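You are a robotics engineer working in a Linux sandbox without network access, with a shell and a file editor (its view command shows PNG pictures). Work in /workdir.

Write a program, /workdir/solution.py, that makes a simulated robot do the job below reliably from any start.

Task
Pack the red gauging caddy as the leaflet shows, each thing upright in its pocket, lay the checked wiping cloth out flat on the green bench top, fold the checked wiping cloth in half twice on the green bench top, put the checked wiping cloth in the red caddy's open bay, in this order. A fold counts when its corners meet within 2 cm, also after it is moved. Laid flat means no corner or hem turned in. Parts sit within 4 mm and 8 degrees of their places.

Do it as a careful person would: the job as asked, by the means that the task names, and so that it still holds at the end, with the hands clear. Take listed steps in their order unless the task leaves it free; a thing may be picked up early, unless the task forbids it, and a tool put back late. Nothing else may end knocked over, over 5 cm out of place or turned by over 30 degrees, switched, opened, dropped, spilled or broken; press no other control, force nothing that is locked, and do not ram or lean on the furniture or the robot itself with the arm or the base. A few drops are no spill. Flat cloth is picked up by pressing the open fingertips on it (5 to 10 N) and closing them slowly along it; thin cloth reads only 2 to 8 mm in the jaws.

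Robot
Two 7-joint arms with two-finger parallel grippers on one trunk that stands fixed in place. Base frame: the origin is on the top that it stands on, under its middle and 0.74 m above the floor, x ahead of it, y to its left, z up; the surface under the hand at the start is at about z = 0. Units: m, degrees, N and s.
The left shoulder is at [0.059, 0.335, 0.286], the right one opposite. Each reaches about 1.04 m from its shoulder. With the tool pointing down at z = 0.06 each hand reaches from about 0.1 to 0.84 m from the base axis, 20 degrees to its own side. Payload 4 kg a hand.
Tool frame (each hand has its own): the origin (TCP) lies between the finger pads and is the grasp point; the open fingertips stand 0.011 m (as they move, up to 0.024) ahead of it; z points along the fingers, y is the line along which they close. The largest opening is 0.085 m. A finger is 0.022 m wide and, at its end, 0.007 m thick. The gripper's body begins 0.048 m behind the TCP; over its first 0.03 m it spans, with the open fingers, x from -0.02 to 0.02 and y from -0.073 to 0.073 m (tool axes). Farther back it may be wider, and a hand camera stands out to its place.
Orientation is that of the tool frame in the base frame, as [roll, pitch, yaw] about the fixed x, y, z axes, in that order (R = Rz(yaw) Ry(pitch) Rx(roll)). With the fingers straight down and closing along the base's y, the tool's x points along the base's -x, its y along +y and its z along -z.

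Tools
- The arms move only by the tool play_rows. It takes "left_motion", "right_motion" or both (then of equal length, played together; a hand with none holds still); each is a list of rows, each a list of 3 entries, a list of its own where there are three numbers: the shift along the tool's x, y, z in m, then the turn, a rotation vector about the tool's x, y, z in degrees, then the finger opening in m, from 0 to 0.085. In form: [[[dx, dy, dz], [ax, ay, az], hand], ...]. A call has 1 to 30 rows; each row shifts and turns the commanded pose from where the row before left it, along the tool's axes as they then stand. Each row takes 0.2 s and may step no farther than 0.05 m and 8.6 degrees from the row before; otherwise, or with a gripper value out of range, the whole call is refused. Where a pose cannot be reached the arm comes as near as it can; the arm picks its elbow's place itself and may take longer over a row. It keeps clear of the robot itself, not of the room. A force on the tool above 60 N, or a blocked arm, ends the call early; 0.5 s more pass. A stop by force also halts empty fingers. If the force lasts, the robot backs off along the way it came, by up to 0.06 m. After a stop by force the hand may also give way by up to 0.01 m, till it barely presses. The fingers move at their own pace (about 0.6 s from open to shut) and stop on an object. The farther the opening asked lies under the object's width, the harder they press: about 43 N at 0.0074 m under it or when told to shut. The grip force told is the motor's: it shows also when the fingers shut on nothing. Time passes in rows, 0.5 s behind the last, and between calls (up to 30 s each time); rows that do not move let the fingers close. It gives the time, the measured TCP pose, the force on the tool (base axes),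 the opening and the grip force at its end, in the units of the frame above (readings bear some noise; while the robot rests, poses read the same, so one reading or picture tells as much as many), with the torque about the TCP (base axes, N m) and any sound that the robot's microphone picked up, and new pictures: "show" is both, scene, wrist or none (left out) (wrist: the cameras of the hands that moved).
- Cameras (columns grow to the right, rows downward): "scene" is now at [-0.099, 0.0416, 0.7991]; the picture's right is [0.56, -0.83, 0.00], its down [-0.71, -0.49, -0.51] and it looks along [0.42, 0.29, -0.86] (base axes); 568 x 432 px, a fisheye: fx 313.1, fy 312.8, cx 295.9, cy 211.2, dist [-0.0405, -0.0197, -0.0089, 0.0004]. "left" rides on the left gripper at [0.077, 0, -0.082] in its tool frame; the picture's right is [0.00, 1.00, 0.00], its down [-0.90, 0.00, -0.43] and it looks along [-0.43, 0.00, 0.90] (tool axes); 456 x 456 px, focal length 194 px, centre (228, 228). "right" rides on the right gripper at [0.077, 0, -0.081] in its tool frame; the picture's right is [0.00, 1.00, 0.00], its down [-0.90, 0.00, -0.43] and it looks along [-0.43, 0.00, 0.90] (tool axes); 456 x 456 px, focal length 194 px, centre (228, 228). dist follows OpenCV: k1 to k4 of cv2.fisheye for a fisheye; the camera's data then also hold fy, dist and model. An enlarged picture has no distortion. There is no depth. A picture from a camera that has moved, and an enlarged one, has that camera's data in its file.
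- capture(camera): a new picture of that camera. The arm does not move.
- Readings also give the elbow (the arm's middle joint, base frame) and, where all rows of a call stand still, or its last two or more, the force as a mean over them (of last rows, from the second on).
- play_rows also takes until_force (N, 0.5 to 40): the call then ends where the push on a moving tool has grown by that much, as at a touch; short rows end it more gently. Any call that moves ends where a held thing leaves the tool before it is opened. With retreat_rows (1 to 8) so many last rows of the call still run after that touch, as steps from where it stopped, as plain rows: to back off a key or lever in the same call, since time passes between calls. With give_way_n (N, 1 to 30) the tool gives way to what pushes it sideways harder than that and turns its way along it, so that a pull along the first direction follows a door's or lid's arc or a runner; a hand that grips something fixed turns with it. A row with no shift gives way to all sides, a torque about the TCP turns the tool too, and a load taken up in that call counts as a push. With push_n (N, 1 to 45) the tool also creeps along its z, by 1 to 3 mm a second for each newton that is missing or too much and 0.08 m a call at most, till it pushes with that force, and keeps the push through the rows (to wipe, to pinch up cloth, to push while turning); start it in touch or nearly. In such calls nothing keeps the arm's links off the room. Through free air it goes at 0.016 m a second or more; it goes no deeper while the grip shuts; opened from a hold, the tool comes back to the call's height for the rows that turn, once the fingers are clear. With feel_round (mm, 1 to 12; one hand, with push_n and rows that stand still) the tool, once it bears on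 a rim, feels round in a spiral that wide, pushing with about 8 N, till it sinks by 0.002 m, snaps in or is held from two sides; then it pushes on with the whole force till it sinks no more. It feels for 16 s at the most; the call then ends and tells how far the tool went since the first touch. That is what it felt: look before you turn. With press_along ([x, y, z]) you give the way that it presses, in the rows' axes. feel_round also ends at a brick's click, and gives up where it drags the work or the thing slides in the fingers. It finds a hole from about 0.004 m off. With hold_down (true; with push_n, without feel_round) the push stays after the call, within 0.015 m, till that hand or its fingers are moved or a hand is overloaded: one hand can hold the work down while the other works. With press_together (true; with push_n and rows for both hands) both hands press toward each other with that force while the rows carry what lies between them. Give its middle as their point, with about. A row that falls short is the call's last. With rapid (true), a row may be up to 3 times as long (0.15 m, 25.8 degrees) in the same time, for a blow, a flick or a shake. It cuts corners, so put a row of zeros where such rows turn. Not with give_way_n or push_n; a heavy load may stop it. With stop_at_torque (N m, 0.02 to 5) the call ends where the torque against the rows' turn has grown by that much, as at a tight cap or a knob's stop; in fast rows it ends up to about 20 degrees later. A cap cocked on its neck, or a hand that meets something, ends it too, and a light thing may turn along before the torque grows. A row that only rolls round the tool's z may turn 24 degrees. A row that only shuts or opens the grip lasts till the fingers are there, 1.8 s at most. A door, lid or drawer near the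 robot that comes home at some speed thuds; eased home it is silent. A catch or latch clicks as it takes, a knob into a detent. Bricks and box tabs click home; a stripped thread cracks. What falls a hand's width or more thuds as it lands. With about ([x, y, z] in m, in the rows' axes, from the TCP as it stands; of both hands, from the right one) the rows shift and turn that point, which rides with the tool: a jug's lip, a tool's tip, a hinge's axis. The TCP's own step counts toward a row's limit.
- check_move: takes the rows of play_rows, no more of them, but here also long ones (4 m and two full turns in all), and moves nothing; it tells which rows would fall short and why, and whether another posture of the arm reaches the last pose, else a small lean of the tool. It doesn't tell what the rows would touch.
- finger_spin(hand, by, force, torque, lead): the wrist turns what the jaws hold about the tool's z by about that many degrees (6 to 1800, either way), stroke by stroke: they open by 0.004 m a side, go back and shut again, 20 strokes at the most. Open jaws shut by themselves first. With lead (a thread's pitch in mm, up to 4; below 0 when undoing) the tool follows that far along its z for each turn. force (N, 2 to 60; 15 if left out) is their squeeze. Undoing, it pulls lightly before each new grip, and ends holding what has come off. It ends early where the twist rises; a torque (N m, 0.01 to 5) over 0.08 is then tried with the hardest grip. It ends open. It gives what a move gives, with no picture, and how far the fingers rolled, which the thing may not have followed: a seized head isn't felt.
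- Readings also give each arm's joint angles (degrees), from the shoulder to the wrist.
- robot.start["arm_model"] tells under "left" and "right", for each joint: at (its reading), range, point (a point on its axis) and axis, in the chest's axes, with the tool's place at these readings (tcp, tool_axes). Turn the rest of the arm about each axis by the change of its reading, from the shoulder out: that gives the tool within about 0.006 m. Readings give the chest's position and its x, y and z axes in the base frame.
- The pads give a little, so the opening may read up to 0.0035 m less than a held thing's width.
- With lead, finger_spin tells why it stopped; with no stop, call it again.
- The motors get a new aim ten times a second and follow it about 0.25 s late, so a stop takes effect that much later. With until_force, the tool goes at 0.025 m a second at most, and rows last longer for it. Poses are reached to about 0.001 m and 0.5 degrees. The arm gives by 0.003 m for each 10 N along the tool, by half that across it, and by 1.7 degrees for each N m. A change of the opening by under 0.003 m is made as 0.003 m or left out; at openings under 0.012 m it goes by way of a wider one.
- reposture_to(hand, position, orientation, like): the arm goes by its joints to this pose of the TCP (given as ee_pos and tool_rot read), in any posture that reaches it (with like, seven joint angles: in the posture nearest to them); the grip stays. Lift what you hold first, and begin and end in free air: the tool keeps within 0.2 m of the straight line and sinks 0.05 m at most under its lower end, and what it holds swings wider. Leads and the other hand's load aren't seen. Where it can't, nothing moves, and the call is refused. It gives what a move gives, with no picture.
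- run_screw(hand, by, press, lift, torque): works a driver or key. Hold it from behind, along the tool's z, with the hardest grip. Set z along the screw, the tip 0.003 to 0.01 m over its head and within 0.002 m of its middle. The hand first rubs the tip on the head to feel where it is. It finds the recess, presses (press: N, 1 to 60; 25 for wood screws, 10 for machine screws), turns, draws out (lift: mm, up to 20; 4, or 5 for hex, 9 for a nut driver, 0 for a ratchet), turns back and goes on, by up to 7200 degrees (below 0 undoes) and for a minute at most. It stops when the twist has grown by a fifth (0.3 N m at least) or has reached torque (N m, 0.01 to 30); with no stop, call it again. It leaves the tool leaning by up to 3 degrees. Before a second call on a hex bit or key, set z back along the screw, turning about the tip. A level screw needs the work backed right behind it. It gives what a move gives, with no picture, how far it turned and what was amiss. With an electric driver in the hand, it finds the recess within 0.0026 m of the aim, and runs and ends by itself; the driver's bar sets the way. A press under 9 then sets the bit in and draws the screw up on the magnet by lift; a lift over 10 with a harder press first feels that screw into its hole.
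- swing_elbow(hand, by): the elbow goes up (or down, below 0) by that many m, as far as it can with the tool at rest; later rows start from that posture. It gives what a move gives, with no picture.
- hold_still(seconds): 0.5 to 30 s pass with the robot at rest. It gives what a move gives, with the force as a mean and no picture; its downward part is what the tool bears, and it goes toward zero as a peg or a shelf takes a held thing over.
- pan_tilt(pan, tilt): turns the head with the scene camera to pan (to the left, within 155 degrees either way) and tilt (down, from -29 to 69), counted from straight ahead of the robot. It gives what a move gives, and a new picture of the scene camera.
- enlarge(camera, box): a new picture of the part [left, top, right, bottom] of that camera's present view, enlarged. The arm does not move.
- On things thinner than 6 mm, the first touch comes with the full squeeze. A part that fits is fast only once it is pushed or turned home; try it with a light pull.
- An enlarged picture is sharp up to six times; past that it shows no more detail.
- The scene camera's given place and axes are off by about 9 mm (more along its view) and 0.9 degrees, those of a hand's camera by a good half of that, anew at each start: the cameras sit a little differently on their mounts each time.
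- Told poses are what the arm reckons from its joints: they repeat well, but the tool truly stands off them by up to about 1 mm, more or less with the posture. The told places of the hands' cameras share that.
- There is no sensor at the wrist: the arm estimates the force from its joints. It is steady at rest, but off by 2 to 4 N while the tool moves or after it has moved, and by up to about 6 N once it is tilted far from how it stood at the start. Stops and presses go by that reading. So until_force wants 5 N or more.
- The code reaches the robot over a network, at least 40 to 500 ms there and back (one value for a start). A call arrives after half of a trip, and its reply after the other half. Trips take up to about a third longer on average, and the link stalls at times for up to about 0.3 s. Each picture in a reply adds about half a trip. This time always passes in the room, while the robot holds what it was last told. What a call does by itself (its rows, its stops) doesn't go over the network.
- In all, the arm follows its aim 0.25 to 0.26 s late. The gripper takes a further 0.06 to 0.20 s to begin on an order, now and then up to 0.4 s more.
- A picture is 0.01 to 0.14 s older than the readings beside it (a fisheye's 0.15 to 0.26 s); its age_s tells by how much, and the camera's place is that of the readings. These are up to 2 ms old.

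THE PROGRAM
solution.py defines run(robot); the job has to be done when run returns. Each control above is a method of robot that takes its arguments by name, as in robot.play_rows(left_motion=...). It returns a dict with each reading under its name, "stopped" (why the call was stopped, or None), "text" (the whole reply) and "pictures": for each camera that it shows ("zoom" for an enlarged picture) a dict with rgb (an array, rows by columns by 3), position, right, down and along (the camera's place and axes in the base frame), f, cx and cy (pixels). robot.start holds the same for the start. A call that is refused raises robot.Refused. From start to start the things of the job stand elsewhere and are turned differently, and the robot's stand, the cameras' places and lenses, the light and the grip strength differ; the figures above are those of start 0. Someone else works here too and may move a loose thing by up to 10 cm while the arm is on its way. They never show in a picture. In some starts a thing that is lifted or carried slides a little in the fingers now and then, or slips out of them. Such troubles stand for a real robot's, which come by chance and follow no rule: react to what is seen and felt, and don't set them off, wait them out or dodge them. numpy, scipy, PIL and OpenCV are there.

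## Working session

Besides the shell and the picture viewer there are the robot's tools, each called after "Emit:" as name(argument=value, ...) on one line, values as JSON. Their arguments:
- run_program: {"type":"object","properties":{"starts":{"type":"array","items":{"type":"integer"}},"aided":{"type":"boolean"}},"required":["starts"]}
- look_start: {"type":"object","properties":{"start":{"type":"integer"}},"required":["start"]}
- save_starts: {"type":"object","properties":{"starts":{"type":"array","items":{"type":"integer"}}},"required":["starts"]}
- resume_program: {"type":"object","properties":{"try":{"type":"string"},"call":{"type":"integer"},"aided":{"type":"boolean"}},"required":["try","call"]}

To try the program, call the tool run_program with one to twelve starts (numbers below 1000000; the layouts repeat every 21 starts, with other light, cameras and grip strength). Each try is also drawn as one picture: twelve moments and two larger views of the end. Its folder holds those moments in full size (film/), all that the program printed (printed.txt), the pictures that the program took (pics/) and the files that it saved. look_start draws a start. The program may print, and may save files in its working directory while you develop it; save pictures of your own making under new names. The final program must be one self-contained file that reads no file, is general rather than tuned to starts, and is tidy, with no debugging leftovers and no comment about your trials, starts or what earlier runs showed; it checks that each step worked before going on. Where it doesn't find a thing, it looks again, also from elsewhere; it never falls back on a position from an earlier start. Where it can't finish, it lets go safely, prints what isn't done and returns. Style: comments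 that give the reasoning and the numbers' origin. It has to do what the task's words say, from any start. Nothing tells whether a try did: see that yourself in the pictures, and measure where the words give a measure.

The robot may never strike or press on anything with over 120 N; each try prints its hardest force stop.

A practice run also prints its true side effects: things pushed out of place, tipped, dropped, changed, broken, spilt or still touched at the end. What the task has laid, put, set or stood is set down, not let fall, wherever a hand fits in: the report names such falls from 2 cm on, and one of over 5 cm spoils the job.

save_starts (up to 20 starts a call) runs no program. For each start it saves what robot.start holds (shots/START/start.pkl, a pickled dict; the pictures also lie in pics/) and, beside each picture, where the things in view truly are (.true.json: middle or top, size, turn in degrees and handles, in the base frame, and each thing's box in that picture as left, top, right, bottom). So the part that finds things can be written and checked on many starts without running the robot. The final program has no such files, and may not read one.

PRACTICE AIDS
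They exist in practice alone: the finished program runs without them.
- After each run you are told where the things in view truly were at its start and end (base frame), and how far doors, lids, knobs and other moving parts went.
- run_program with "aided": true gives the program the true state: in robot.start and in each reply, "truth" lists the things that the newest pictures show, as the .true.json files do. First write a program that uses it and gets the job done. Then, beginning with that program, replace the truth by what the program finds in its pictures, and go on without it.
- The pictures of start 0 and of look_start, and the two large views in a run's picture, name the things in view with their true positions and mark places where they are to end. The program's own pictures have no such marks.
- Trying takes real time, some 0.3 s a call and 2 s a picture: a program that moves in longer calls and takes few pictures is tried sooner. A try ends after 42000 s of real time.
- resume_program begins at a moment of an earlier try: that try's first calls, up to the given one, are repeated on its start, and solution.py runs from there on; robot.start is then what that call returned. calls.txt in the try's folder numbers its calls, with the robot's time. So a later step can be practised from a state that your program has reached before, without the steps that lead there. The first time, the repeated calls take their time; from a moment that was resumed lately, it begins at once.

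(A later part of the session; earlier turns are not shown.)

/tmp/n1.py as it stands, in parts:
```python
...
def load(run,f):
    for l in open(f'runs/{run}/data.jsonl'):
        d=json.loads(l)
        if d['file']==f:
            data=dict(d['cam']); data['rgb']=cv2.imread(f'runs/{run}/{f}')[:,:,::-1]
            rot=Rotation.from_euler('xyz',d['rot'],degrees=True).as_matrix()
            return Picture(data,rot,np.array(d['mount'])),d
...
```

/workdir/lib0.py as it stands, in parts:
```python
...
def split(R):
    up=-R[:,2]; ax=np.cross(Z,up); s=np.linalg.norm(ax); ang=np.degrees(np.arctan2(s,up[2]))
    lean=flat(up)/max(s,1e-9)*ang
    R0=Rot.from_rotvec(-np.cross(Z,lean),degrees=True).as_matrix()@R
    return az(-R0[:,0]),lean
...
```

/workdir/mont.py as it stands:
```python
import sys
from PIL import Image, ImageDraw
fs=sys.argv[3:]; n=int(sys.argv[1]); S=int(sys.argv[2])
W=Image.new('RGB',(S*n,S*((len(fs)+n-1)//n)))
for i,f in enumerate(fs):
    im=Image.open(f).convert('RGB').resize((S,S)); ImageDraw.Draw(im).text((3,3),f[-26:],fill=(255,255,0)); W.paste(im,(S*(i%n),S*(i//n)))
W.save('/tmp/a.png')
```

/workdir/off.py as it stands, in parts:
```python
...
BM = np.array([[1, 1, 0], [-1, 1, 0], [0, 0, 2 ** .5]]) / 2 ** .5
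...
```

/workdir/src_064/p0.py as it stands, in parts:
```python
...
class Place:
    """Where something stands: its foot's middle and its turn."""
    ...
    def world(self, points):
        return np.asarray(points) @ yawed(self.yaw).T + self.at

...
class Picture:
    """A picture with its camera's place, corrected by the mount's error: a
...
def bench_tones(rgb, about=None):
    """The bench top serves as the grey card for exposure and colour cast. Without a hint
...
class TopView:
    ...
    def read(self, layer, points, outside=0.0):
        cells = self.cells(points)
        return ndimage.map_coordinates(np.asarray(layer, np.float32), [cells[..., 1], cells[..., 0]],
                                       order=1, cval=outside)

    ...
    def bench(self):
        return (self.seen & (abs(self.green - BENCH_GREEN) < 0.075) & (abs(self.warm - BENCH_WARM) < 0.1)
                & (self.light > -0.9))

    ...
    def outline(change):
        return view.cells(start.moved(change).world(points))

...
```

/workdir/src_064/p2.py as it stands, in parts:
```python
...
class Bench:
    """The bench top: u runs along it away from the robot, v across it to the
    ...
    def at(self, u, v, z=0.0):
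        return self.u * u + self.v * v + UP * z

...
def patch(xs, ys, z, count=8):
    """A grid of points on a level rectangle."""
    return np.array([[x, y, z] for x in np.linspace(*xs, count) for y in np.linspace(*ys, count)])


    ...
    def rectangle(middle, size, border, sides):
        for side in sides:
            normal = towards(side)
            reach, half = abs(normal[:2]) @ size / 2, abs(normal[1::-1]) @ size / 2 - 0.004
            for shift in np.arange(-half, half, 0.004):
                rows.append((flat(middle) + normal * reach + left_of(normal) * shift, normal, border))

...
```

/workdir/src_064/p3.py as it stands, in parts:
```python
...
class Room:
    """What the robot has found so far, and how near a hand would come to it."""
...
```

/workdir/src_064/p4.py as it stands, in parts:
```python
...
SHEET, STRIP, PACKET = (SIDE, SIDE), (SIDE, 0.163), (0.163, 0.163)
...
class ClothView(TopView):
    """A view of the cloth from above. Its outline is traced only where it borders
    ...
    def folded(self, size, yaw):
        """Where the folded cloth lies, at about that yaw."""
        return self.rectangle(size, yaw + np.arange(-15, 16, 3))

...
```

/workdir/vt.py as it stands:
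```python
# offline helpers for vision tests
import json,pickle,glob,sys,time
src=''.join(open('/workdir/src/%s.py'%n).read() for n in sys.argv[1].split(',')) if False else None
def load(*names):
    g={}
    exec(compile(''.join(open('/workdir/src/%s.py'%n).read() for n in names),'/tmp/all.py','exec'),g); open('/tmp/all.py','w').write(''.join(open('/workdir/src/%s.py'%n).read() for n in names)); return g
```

```bash
cd /workdir; A=runs/065_start235/pics; B=runs/065_start229/pics; L=$(ls $B | grep zoom.png | sort -n | tail -1); python mont.py 4 400 $A/301_zoom.png $A/312_zoom.png $A/318_zoom.png $A/328_zoom.png $A/337_zoom.png $A/348_zoom.png $B/$L; grep -n "def fills" -B25 -A25 src/p4.py
```

```text
102-        starts = []
103-        for yaw in yaws:
104-            local = (self.outline @ yawed(yaw))[:, :2]
105-            ends = np.array([local.min(0) + np.array(size) / 2, local.max(0) - np.array(size) / 2])
106-            starts += [Place(yawed(yaw) @ [x, y, 0], yaw) for x in ends[:, 0] for y in ends[:, 1]]
107-        return climb(score, max(starts, key=score), 0.004, 0.0005)[0]
108-
109-    def sheet(self):
110-        """Where the cloth would lie if it were flat. Wrinkles draw it together, so
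111-        the square is centred on it where it nearly spans the square."""
112-        place = self.rectangle(SHEET, self.bench_top.yaw + np.arange(-25, 65, 3))
113-        low, high = np.percentile(place.local(self.outline), (0.3, 99.7), axis=0)
114-        return Place(place.world(np.where(high - low > SIDE - 0.04, (low + high) / 2, 0)), place.yaw)
115-
116-    def shortfalls(self, place, size):
117-        """How far the cloth stays from each corner of a rectangle, less what the
118-        corner juts over the bench's edge."""
119-        cloth, corners = flat(self.grid[self.mask]), place.world(CORNERS * [*size, 0] / 2)
120-        jutting = np.maximum(corners @ self.bench_top.v - self.bench_top.edge + 0.003, 0)
121-        return np.array([np.linalg.norm(cloth - corner, axis=1).min() for corner in corners]) - jutting
122-
123-    def folded(self, size, yaw):
124-        """Where the folded cloth lies, at about that yaw."""
125-        return self.rectangle(size, yaw + np.arange(-15, 16, 3))
126-
127:    def fills(self, place, size):
128-        """Whether the cloth has this rectangle's shape, to within the 0.02 that a fold
129-        allows. What juts out on one side shifts the rectangle by part of that."""
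130-        return self.shortfalls(place, size).max() < 0.022 and np.percentile(self.beyond(place, size), 98) < 0.013
131-
132-    def is_wavy(self, strip):
133-        """Whether a wave crosses the strip's far end. It puts the checks there out
134-        of step with those in the middle; the slack of a good fold makes 0.004."""
135-        def checks(middle):
136-            points = patch((middle - CHECK * 0.49, middle + CHECK * 0.49), (-0.06, 0.04), 0.005, 40)
137-            blue = self.read(self.blue, strip.world(points))
138-            return np.mean((blue - blue.mean()) * np.exp(2j * np.pi * points[:, 0] / CHECK)) / blue.std()
139-
140-        return abs(checks(0.135) / checks(0) - np.exp(-2j * np.pi * 0.004 / CHECK)) > 0.7
141-
142-    def turned_in(self, sheet, side):
143-        """The sheet's outward direction nearest to `side`, and three points on the
144-        cloth's edge there, each with what the cloth lacks of its full width."""
145-        outward = towards(sheet.yaw + 90 * round((bearing(side) - sheet.yaw) / 90))
146-        out, along, _ = Place(sheet.at, bearing(outward)).local(self.grid[self.mask]).T
147-        edges = {station: out[abs(along - station) < 0.012].max(initial=0) for station in (-0.11, 0, 0.11)}
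148-        return outward, [(sheet.at + left_of(outward) * station + outward * edge, SIDE - edge + out.min())
149-                         for station, edge in edges.items()]
150-
151-    def blue_sides(self, sheet):
152-        """For the sheet's x and y, 1 if the hem on the plus side is the blue one, else -1."""
```

View /tmp/a.png

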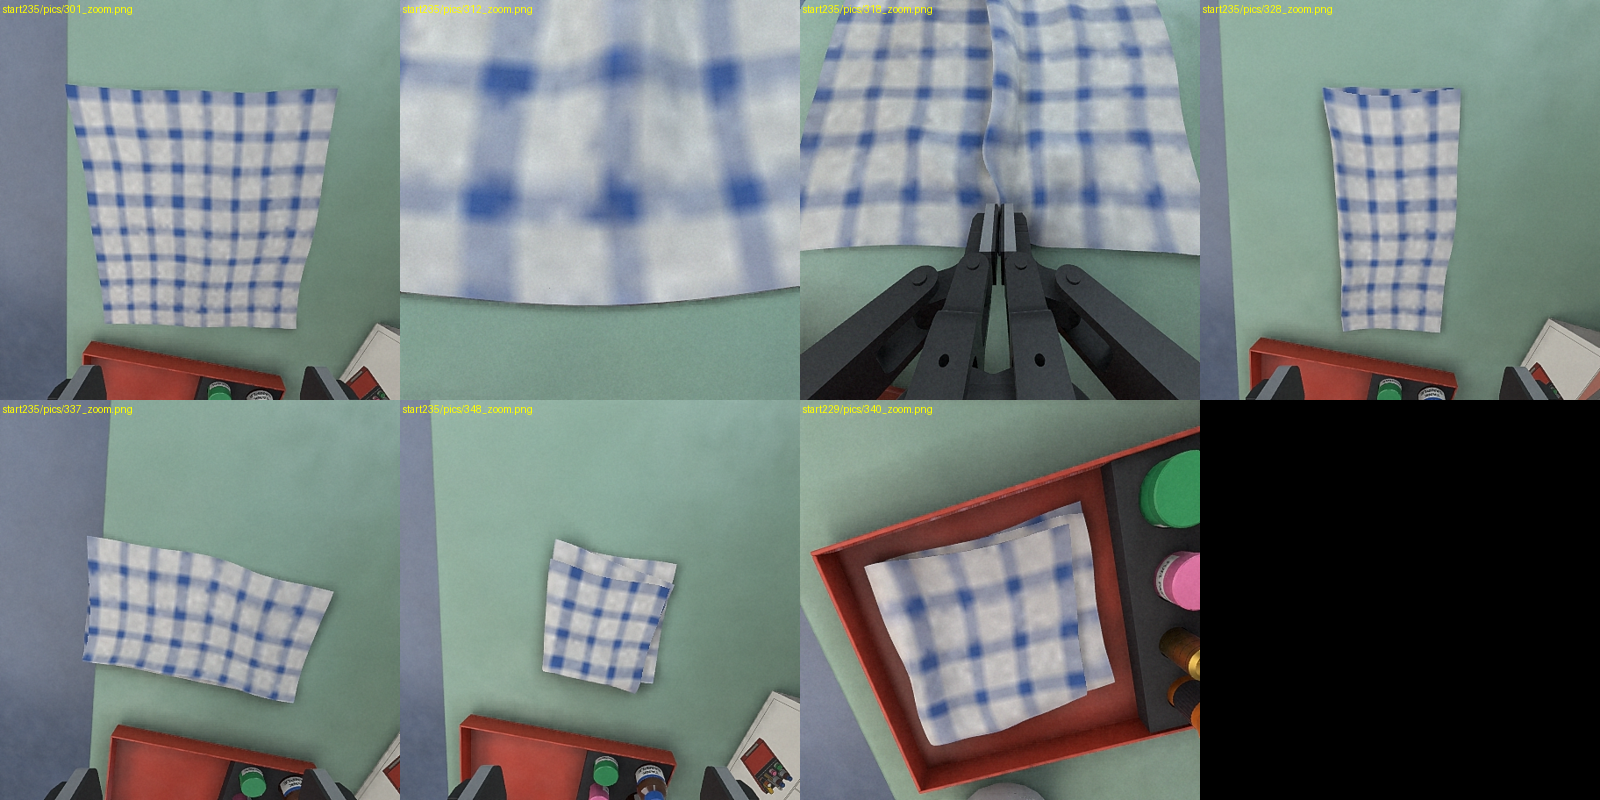

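```bash
cd /workdir; grep -l "ClothView" t*.py | tr '\n' ' '; echo; cat t49.py | head -50; echo ------; cat t54.py | head -60; sed -n 1,49p src/p4.py; grep -n "class Bench" -A32 src/*.py
```

```text
t10.py t15.py t16.py t20.py t21.py t25.py t26.py t29.py t38.py t39.py t40.py 
import glob,re,sys
for f in sorted(sum((glob.glob('runs/%s_*/log.txt'%b) for b in sys.argv[1:]),[])):
    s=open(f).read()
    if '== stow' not in s: continue
    s=s[s.index('== stow'):]; L=s.split('\n')
    for i,l in enumerate(L):
        if 'overhang' in l:
            w=re.search(r'w ([\d.]+)',l).group(1); g=L[i+1]; c=[list(map(int,x.split(','))) for x in re.findall(r'-?\d+,-?\d+,-?\d+',g)][-4:]
            end=re.findall(r'CL END (\S* \S*)',s)
            print(f[5:8]+f[14:17],'w',w,'over',[p[1]-289 for p in c],'z',[p[2] for p in c],'|',re.search(r'SPREAD \d+|$',g).group(0),'>',end[0] if end else None)
------
import re,glob,numpy as np,sys
def cs(l): return np.array([[int(k) for k in m] for m in re.findall(r'(-?\d+),(-?\d+),(-?\d+)',l)[-4:]],float)
R=[]
for b,adj in (('056',(4,3)),('058',(0,2)),('060',(0,2)),('062',(0,0))):
  for run in sorted(glob.glob('runs/%s_*'%b)):
    try: L=open(run+'/log.txt').read()
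    except: continue
    ls=[l for l in L.split('\n') if 'CL seen SPREAD' in l or 'CL END' in l]
    if len(ls)<2: continue
    cc=[]
    for l,ax in ((ls[0],[[0,-1],[1,0]]),(ls[-1],[[1,0],[0,-1]])):
        c=cs(l); c-=c.mean(0); c[:,:2]=c[:,:2]@np.array(ax).T; cc.append(c)
    if np.ptp(cc[1][:,:2],axis=0).max()>30 or len(ls)<3: cc[1]=cc[0]*np.nan
    R.append((b,np.array(cc),adj))
for b in ('056','058','060','062'):
    X=np.array([r[1] for r in R if r[0]==b]); print(b,'top-bottom pair a,b bench',np.round((X[:,0,[0,3]].mean(1)-X[:,0,[1,2]].mean(1)).mean(0)[:2],1),'sd',np.round((X[:,0,[0,3]].mean(1)-X[:,0,[1,2]].mean(1)).std(0)[:2],1))
ref=np.array([r[1] for r in R if r[0]=='062']); ref=(ref[:,0,[0,3]].mean(1)-ref[:,0,[1,2]].mean(1)).mean(0)
A=[]
for b in ('056','058','060','062'):
    X=np.array([r[1] for r in R if r[0]==b]); m=(X[:,0,[0,3]].mean(1)-X[:,0,[1,2]].mean(1)).mean(0); X[:,:,[0,3],:2]+=(ref-m)[:2]
    if b!='062': X[:,1,:,1]+=[1.0,-1.3,-.7,.9]
    A+=list(X)
A=np.array(A); rng=np.random.default_rng(0); A=np.repeat(A,200,0); A[:,:,:,:2]+=rng.normal(0,.8,(len(A),1,4,2)); A[:,1,:,:2]+=rng.normal(0,.6,(len(A),4,2))
for db in (-5,-4,-3,-2,-1,0,1):
    row='db %2d'%db
    for da in (-3,0,3):
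        X=A.copy(); X[:,:,[0,3],:2]+=[da,db]; D=np.linalg.norm(X[:,:,:,None]-X[:,:,None],axis=-1).max((2,3))
        row+=' | da %2d bench %.1f (%.1f%%) bay %.1f (%.1f%%)'%(da,D[:,0].mean(),100*(D[:,0]>20).mean(),np.nanmean(D[:,1]),100*(D[:,1]>20).mean())
    print(row)


# ---------------------------------------------------------------- seeing the cloth

# The cloth is a square with eight checks to a side. Of two opposite hems one runs
# along the outer edge of a blue stripe, whose middle lies STRIPE from it.
SIDE, CHECK, STRIPE = 0.316, 0.0395, 0.0065
CORNERS = np.array([[1, 1, 0], [-1, 1, 0], [-1, -1, 0], [1, -1, 0]])
# Its outline when flat, folded once and folded twice.
SHEET, STRIP, PACKET = (SIDE, SIDE), (SIDE, 0.163), (0.163, 0.163)


def mirrored(vectors, along):
    """Level vectors mirrored about a direction."""
    normal = left_of(along)
    return vectors - 2 * np.multiply.outer(vectors @ normal, normal)


def match_checks(view, guess, points, sides, face=1):
    """Where a part of the cloth lies, by its checks, and how well they agree (up to 1).
    The points count from a corner or a hem's middle; face is -1 for the back."""
    wave = np.cos(2 * np.pi * (points[:, :2] + sides * STRIPE) / CHECK).sum(1)

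    def score(place):
        warm = view.read(view.warm, place.world(points * [1, face, 1]))
        return -np.corrcoef(wave, warm)[0, 1] if warm.std() > 0 else 0.0

    # A wider search could lock on to the next check.
    shifts = np.arange(-0.012, 0.013, 0.006)
    starts = [guess.moved(change) for change in itertools.product(shifts, shifts, (-6, 0, 6))]
    return climb(score, max(starts, key=score), 0.003, 0.0003)


@dataclass
class Flap:
    """A corner that is turned in: where its tip lies and where it belongs, and at
    both places the directions of its longer and its shorter hem."""
    tip: np.ndarray
    hems: np.ndarray
    home: np.ndarray
    home_hems: np.ndarray
    outward: np.ndarray  # square to its crease
    large: bool          # whether it takes in most of a hem and is too wide to wipe open

    @property
    def reach(self):
        return length(self.home - self.tip)


src/p2.py:112:class Bench:
src/p2.py-113-    """The bench top: u runs along it away from the robot, v across it to the
src/p2.py-114-    left, where its edge is free. Both count from the base frame's origin."""
src/p2.py-115-    yaw: float
src/p2.py-116-    near: float
src/p2.py-117-    far: float
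src/p2.py-118-    wall: float
src/p2.py-119-    edge: float
src/p2.py-120-    sighted: tuple = ()
src/p2.py-121-
src/p2.py-122-    def note_edge(self, edge):
src/p2.py-123-        """Add a near measurement of the free edge. Glare can spoil one, so the median counts."""
src/p2.py-124-        if edge is not None:
src/p2.py-125-            self.sighted += (edge,)
src/p2.py-126-            self.edge = float(np.median(self.sighted))
src/p2.py-127-
src/p2.py-128-    @property
src/p2.py-129-    def u(self):
src/p2.py-130-        return towards(self.yaw)
src/p2.py-131-
src/p2.py-132-    @property
src/p2.py-133-    def v(self):
src/p2.py-134-        return towards(self.yaw + 90)
src/p2.py-135-
src/p2.py-136-    def at(self, u, v, z=0.0):
src/p2.py-137-        return self.u * u + self.v * v + UP * z
src/p2.py-138-
src/p2.py-139-    def corners(self, inset=0.0):
src/p2.py-140-        return np.array([self.at(u, v) for u in (self.near + inset, self.far - inset)
src/p2.py-141-                         for v in (self.wall + inset, self.edge - inset)])
src/p2.py-142-
src/p2.py-143-
src/p2.py-144-def find_bench(picture):
```

```bash
cd /workdir; cat t40.py | head -40; echo -----; cat t39.py | head -40; cat runs/065_start235/pics/337_zoom.json; grep -n "class Picture" -A45 src/p0.py
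```

```text
from off import *
import re,sys,glob
for b in sys.argv[1:]:
  for f in sorted(glob.glob(f'runs/{b}_*/log.txt')):
    L=open(f).read(); run=f.split('/')[1]
    if '== fold_again' not in L: continue
    D=recs(run); R=room(D); out=''
    for n,yaw in ((int(re.findall(r'see #(\d+)',L.split('== fold_again')[0])[-1]),55),(int(re.findall(r'see #(\d+)',L.split('== fold_again')[1].split('overhang')[0])[-1]),135)):
        d=next(d for d in D if d['file'].startswith('p%03d_'%n)); v=ClothView(pic(d),flat(cloth(d)['centre']),R); st=v.rectangle(STRIP,yaw+np.arange(-15,16,3)); out+='W' if v.is_wavy(st) else '.'
    print(run[-3:],out,end='; ',flush=True)
-----
# top layer's offset at the strip's ends after M1
from off import *
import re,sys,glob
for b in sys.argv[1:]:
  for f in sorted(glob.glob(f'runs/{b}_*/log.txt')):
    L=open(f).read(); run=f.split('/')[1]
    if '== fold_again' not in L: continue
    n=int(re.findall(r'see #(\d+)',L.split('== fold_again')[0])[-1]); D=recs(run); R=room(D); sides=np.array(eval(re.findall(r'hem left sides \[(.*?)\]',L)[-1].strip().replace('  ',' ').replace(' ',',')))
    d=next(d for d in D if d['file'].startswith('p%03d_'%n)); c=np.array(cloth(d)['own_corners']); v=ClothView(pic(d),flat(cloth(d)['centre']),R); st=v.rectangle(STRIP,55+np.arange(-15,16,3)); out=[]
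    for x0 in (-.135,-.08,0,.08,.135):
        xs=x0+(np.arange(40)-19.5)*CHECK/40; pts=np.array([[x,y,.005] for x in xs for y in np.linspace(-.06,.04,20)]); w=v.read(v.blue,st.world(pts)); z=((w-w.mean())*np.exp(2j*np.pi*(pts[:,0]+sides[0]*STRIPE)/CHECK)).mean()
        out.append('%5.1f(%.2f)'%(np.angle(z)/2/np.pi*CHECK*1000,abs(z)/w.std()))
    q=st.local(c)[:,0]*1000; print(run[-3:],' '.join(out),'| c2 %.0f c1 %.0f c3 %.0f c0 %.0f'%(q[2],q[1],q[3],q[0]),'top',cloth(d)['top_z'])
{"position": [0.4469, 0.6677, 0.3893], "right": [0.8426, -0.5385, -0.0076], "down": [-0.4842, -0.7634, 0.4276], "along": [-0.2361, -0.3566, -0.9039], "f": 301.6, "cx": 228.0, "cy": 353.6, "age_s": 0.125}140:class Picture:
141-    """A picture with its camera's place, corrected by the mount's error: a
142-    shift and a rotation vector (radians) in the axes of `carrier`. `card` holds
143-    the bench top's tones as this camera shows them."""
144-
145-    def __init__(self, data, carrier, error, card):
146-        self.data, self.card = data, card
147-        self.rgb = data["rgb"].astype(np.float32)
148-        self.clipped = (self.rgb.min(-1) > 249).mean()
149-        self.carrier = carrier
150-        self.correct(error)
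151-
152-    def correct(self, error):
153-        data = self.data
154-        twist = Rotation.from_rotvec(self.carrier @ error[3:]).as_matrix()
155-        self.eye = np.array(data["position"]) + self.carrier @ error[:3]
156-        self.axes = np.array([data["right"], data["down"], data["along"]]) @ twist.T
157-
158-    def pixel(self, points):
159-        """Column and row of points; whole numbers are the pixels' middles."""
160-        data = self.data
161-        seen = (points - self.eye) @ self.axes.T
162-        if data.get("model") == "fisheye":
163-            radius = np.maximum(np.hypot(seen[..., 0], seen[..., 1]), 1e-9)
164-            angle = np.arctan2(radius, seen[..., 2])
165-            bend = 1 + sum(k * angle ** (2 * i + 2) for i, k in enumerate(data["dist"]))
166-            # Beyond 1.1 rad the lens formula folds back into the picture.
167-            scale = np.where(angle < 1.1, angle * bend / radius, 1e6)
168-        else:
169-            scale = 1 / np.maximum(seen[..., 2], 1e-6)
170-        focal = [data["f"], data.get("fy", data["f"])]
171-        return seen[..., :2] * scale[..., None] * focal + [data["cx"] - 0.5, data["cy"] - 0.5]
172-
173-    def on_level(self, pixels, height):
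174-        """Where the rays of pixels meet a level (for pictures without distortion)."""
175-        data = self.data
176-        slope = (pixels + 0.5 - [data["cx"], data["cy"]]) / data["f"]
177-        rays = slope @ self.axes[:2] + self.axes[2]
178-        return self.eye + rays * ((height - self.eye[2]) / rays[..., 2])[..., None]
179-
180-
181-def tones(rgb):
182-    """Lightness, warmth and greenness, as logarithms: exposure and colour cast
183-    then only add a constant to each."""
184-    red, green, blue = np.moveaxis(np.log(rgb), -1, 0)
185-    return np.stack([green, (red - blue) / 2, green - (red + blue) / 2], -1)
```

```bash
cd /workdir; cat off.py; grep -n "class TopView" -A50 src/p0.py | head -80; sed -n 1,60p dev.py
```

```text
# offline access to whole-try pictures
from vt import *
globals().update(load('p0','p1','p2','p3','p4','p5')); np.set_printoptions(precision=1,suppress=True,linewidth=200)
BM = np.array([[1, 1, 0], [-1, 1, 0], [0, 0, 2 ** .5]]) / 2 ** .5
def recs(run): return [dict(json.loads(l),dir='runs/'+run) for l in open('runs/%s/data.jsonl'%run)]
def tint(rgb,gain): return np.clip(rgb*np.array(gain),0,255).astype(np.uint8)
def pic(d,gain=(1,1,1)):
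    data=dict(d['cam']); data['rgb']=tint(cv2.imread(d['dir']+'/'+d['file'])[:,:,::-1],gain)
    car=np.array([data['right'],data['down'],data['along']]).T if d['camera']=='scene' else Rotation.from_euler('xyz',d['rot'],degrees=True).as_matrix()
    return Picture(data,car,np.array(d['mount']),bench_tones(tint(cv2.imread(d['dir']+'/pics/000_%s.png'%d['camera'])[:,:,::-1],gain)))
def cloth(d): return next((t for t in d['truth'] or [] if 'cloth' in t['name']),None)
def room(D):
    lf=[t for d in D for t in d['truth'] or [] if t['name']=='leaflet'][0]
    return Room(Bench(45,-.24,1.24,-.42,.289),Place(np.array([.269,.375,0]),45),Place(flat(lf['centre']),lf['yaw']+180))
def draw(v,pts=(),col=(0,0,255),im=None):
    if im is None: im=np.ascontiguousarray(v.rgb[...,::-1]).astype(np.uint8)
    for p in getattr(v,'outline',[]): x,y=v.cells(p+UP*v.height).round().astype(int); im[y,x]=(0,255,255)
    for p in pts: cv2.circle(im,tuple(v.cells(np.array(p)).round().astype(int).tolist()),3,col,1)
    return im
def sheet(ims,cols,size,out='/tmp/a.png'):
    ims=[cv2.resize(i,(size,size),interpolation=cv2.INTER_AREA) for i in ims]
    while len(ims)%cols: ims.append(ims[0]*0)
    cv2.imwrite(out,np.vstack([np.hstack(ims[i:i+cols]) for i in range(0,len(ims),cols)]))
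202:class TopView:
203-    """A picture redrawn on a level plane, as a map with square cells. Taller
204-    things appear as the shadows that a lamp at the camera would cast."""
205-
206-    def __init__(self, picture, centre, half, cell, height=0.0):
207-        self.eye, self.cell, self.height = picture.eye, cell, height
208-        self.origin = flat(centre) - [half, half, -height]
209-        size = int(2 * half / cell) + 1
210-        self.grid = self.points(np.dstack(np.meshgrid(np.arange(size), np.arange(size))))
211-        source = picture.pixel(self.grid).astype(np.float32)
212-        limit = np.array(picture.rgb.shape[1::-1]) - 1
213-        self.seen = ((source >= 0) & (source <= limit)).all(-1)
214-        self.rgb = cv2.remap(picture.rgb, np.clip(source, -9, 9999), None, cv2.INTER_LINEAR)
215-        light, warm, green = bench_tones(picture.rgb, picture.card) - [0, BENCH_WARM, BENCH_GREEN]
216-        smooth = cv2.GaussianBlur(self.rgb, (0, 0), 0.8)
217-        balanced = (smooth + 4) / np.exp([light + warm - green, light, light - warm - green], dtype=np.float32)
218-        # A clipped colour is at least as strong as the other two, so white stays white under a cast.
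219-        balanced = np.where(smooth > 249, balanced.max(-1, keepdims=True), balanced)
220-        self.light, self.warm, self.green = np.moveaxis(tones(balanced), -1, 0)
221-
222-    def points(self, cells):
223-        cells = np.asarray(cells, float)
224-        return self.origin + self.cell * np.concatenate([cells, cells[..., :1] * 0], -1)
225-
226-    def cells(self, points):
227-        """The cells that hide, or are hidden by, points at any height."""
228-        rays = points - self.eye
229-        stretch = (self.height - self.eye[2]) / np.minimum(rays[..., 2:], -1e-3)
230-        return (self.eye + rays * stretch - self.origin)[..., :2] / self.cell
231-
232-    def read(self, layer, points, outside=0.0):
233-        cells = self.cells(points)
234-        return ndimage.map_coordinates(np.asarray(layer, np.float32), [cells[..., 1], cells[..., 0]],
235-                                       order=1, cval=outside)
236-
237-    def coloured(self, hue, span, strength):
238-        """Cells whose hue (0 orange, 90 green, 180 blue) is that, and strong enough."""
239-        off = wrap(np.degrees(np.arctan2(self.green, self.warm)) - hue)
240-        return self.seen & (abs(off) < span) & (np.hypot(self.green, self.warm) > strength)
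241-
242-    def bench(self):
243-        return (self.seen & (abs(self.green - BENCH_GREEN) < 0.075) & (abs(self.warm - BENCH_WARM) < 0.1)
244-                & (self.light > -0.9))
245-
246-    def disc(self, diameter):
247-        size = 2 * max(1, round(diameter / self.cell / 2)) + 1
248-        return cv2.getStructuringElement(cv2.MORPH_ELLIPSE, (size, size))
249-
250-    def opened(self, mask, diameter):
251-        """The mask without its parts narrower than that."""
252-        return cv2.morphologyEx(mask.astype(np.uint8), cv2.MORPH_OPEN, self.disc(diameter)) > 0


# ======== development hooks (never in the final file)
import json, time, os, functools, traceback
np.set_printoptions(precision=1, suppress=True, linewidth=220)
LOG = open('log.txt', 'w'); DAT = open('data.jsonl', 'w'); T0 = time.time(); DEV = {'truth': {}, 'n': 0, 'depth': 0}
BM = np.array([[1, 1, 0], [-1, 1, 0], [0, 0, 2 ** .5]]) / 2 ** .5
def log(*a): print('%5.1f' % DEV.get('t', 0), *a, file=LOG, flush=True)
def mm(x): return ','.join('%.1f' % (k * 1000) for k in x)
def show(x):
    if isinstance(x, Thing): return '<%s %s>' % (x.kind.name, mm(x.place.at))
    if isinstance(x, Kind): return x.name
    if isinstance(x, Place): return '(%s y%.1f)' % (mm(x.at), x.yaw)
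    if isinstance(x, Grip): return 'G(%s tip%.0f sl%.0f tilt%d %d>%d m%.1f)' % (x.hand, x.tip * 1000, x.slack * 1000, x.tilt, x.taking, x.putting, x.merit * 1000)
    if isinstance(x, np.ndarray): return mm(x) if x.ndim == 1 and len(x) < 7 else '[..]'
    if isinstance(x, (tuple, list)): return '[' + ' '.join(show(k) for k in x[:6]) + ']'
    if isinstance(x, (float, np.floating)): return '%.4g' % x
    if isinstance(x, (bool, np.bool_, int, str, np.integer)) or x is None: return str(x)
    return '_'
def trace(owner, *names):
    for name in names:
        def wrapf(f, name=name):
            @functools.wraps(f)
            def g(*a, **k):
                before = ' '.join(s for s in map(show, a) if s != '_'); r = f(*a, **k); log(name, before, '->', show(r)); return r
            return g
        if owner is None: globals()[name] = wrapf(globals()[name])
        else: setattr(owner, name, wrapf(getattr(owner, name)))
def ticket(n, tag):
    for i in range(100):
        try: os.mkdir('/tmp/ticket_%s_%d' % (tag, i)); return i % n
        except FileExistsError: pass
class Spy:
    def __init__(s, robot): s.r = robot; s.start = robot.start; s.Refused = robot.Refused; s.last = robot.start; s.seen(robot.start)
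    def seen(s, r):
        used = set()
        for t in r.get('truth') or []:
            if 'centre' in t and 'cloth' not in t['name']:
                old = DEV['truth'].setdefault(t['name'], []); c = np.array(t['centre'])
                if len(old) < (2 if 'bottle' in t['name'] else 1) and all(length(o['centre'] - c) > .03 for o in old): old.append(t); continue
                if 'bottle' in t['name']:
                    allb = [x for x in r['truth'] if x['name'] == t['name']]
                    if len(allb) == 2: DEV['truth'][t['name']] = allb
                    if t['tilt'] > 5 and DEV.get('bt') != mm(c): DEV['bt'] = mm(c); log('   TRUE bottle tilt', t['tilt'], mm(c))
                    continue
                o = old[0]; d = length(o['centre'] - c)
                if d > .0025 or abs(o['tilt'] - t['tilt']) > 2:
                    if t['foot_top_z'][0] < .004 or t['tilt'] > 3 or t['name'] in ('gauging caddy', 'leaflet'): log('   TRUE', t['name'], mm(o['centre']), '>', mm(c), 'tilt', t['tilt'], 'yaw', t['yaw'], 'foot', t['foot_top_z'][0])
                    old[0] = t
            elif 'cloth' in t['name']: DEV['cloth'] = t
    def __getattr__(s, name):
        def call(**k):
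            r = getattr(s.r, name)(**k); DEV['n'] += 1
            if name == 'check_move':
                bad = [x for key, x in r.items() if 'short' in key]
                if bad: log('   check', str(bad)[:110])
                return r
            if 't' in r: DEV['t'] = r['t']
            if 'left_ee_pos' in r: s.last = r
            s.seen(r)
```

```bash
cd /workdir; cat > off2.py <<'EOF'
# offline access to pictures of unaided tries (no mount correction)
from off import *
import glob, os
def files(run): return sorted(glob.glob('runs/%s/pics/*.png'%run), key=lambda f:int(os.path.basename(f).split('_')[0]))
def upic(f, cam='left'):
    data=json.load(open(f[:-4]+'.json')); data['rgb']=cv2.imread(f)[:,:,::-1]
    r,d,a=(np.array(data[k]) for k in ('right','down','along'))
    car=np.array([-.9*d-.43*a, r, -.43*d+.9*a]).T
    return Picture(data,car,np.zeros(6),bench_tones(cv2.imread(os.path.dirname(f)+'/000_%s.png'%cam)[:,:,::-1]))
def uroom(): return Room(Bench(45,-.24,1.24,-.42,.289),Place(np.array([.269,.375,0]),45),Place(np.array([.56,.13,0]),45))
def after_first_fold(run):
    fs=files(run); kinds=[os.path.basename(f).split('_')[1][:-4] for f in fs]
    last=max(i for i,k in enumerate(kinds) if k=='right')
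    return [fs[i] for i in range(last+2,len(fs)) if kinds[i]=='zoom']
EOF
cat > t62.py <<'EOF'
from off2 import *
import sys
ims=[]
for run in sys.argv[1:]:
    R=uroom(); fs=after_first_fold(run)
    for f in fs[1:]:
        c=R.bench.at(.735,.15); v=ClothView(upic(f),c,R)
        loc=v.outline@BM.T
        if np.ptp(loc[:,1])>.28 and np.ptp(loc[:,0])<.25: last=(f,v)
    f,v=last; st=v.folded(STRIP,135)
    pts=patch((-.2,.2),(-.12,.12),.003,2)
    g=np.stack(np.meshgrid(np.arange(-.2,.2,.001),np.arange(-.12,.12,.001)),-1); P=st.world(np.concatenate([g,g[...,:1]*0+.003],-1))
    im=np.dstack([v.read(v.rgb[...,k],P) for k in (2,1,0)]).astype(np.uint8).copy()
    cv2.rectangle(im,(200-158,120-82),(200+158,120+81),(0,0,255),1); cv2.putText(im,run+' y%.1f'%(st.yaw-135),(3,12),0,.45,(0,255,255))
    ims.append(im)
while len(ims)%4: ims.append(ims[0]*0)
cv2.imwrite('/tmp/a.png',np.vstack([np.hstack(ims[i:i+4]) for i in range(0,len(ims),4)]))
EOF
python t62.py 065_start235 $(cd runs; ls -d 064_* 065_* | grep -v "235\|234")
```

```text
Traceback (most recent call last):
  File "/workdir/t62.py", line 9, in <module>
    if np.ptp(loc[:,1])>.28 and np.ptp(loc[:,0])<.25: last=(f,v)
       ~~~~~~^^^^^^^^^^
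ValueError: zero-size array to reduction operation maximum which has no identity
```

View /tmp/a.png

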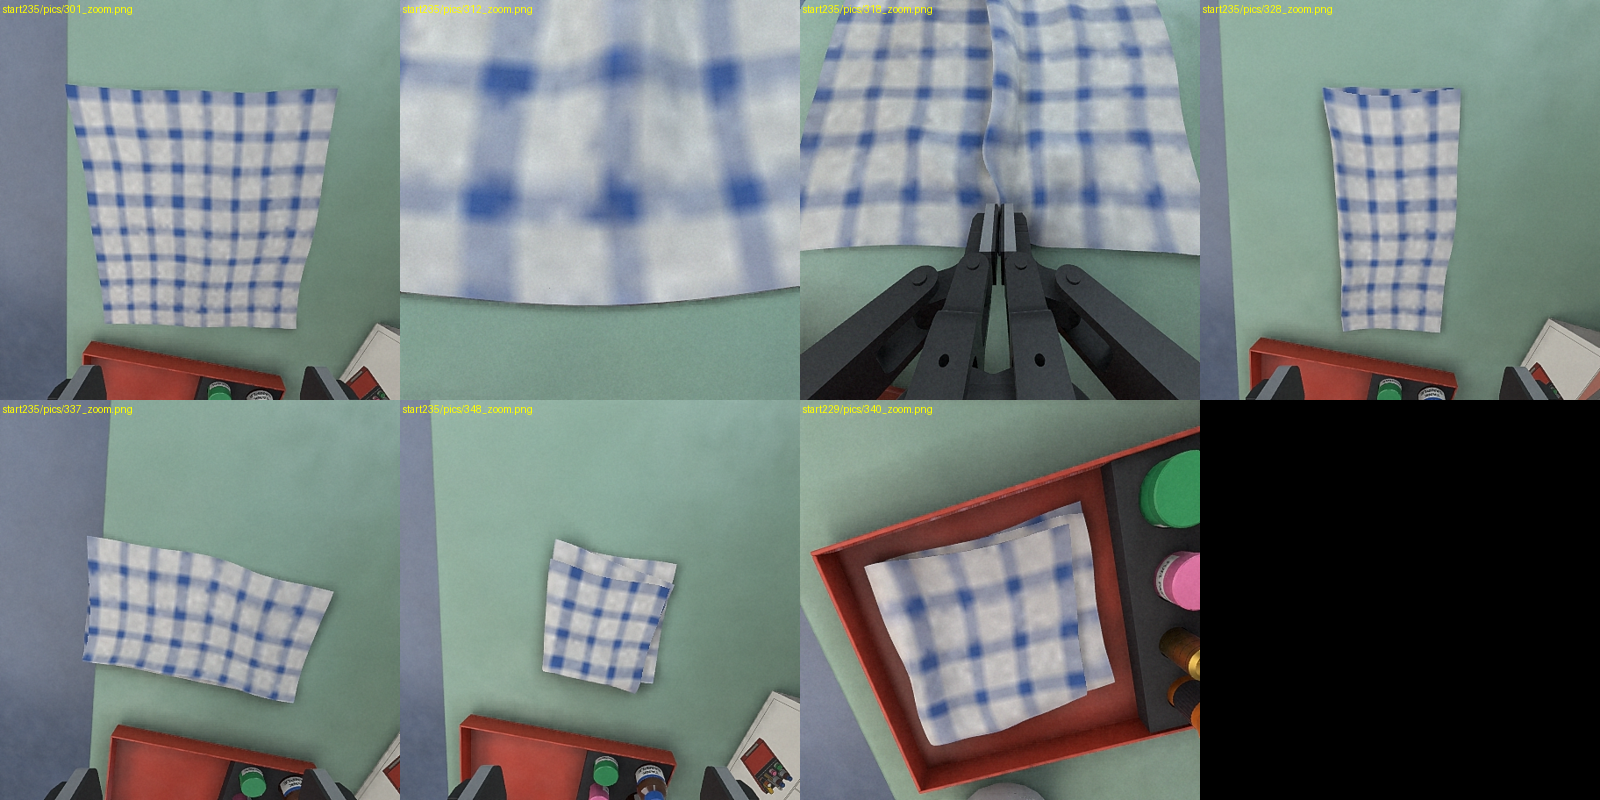

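```bash
cd /workdir; sed -i 's/for f in fs\[1:\]:/for f in fs[1:-1]:/; s/if np.ptp(loc\[:,1\])>.28/if len(loc)>100 and np.ptp(loc[:,1])>.28/' t62.py; python t62.py 065_start235 $(cd runs; ls -d 064_* 065_* | grep -v "235\|234") && echo ok
```

```text
ok
```

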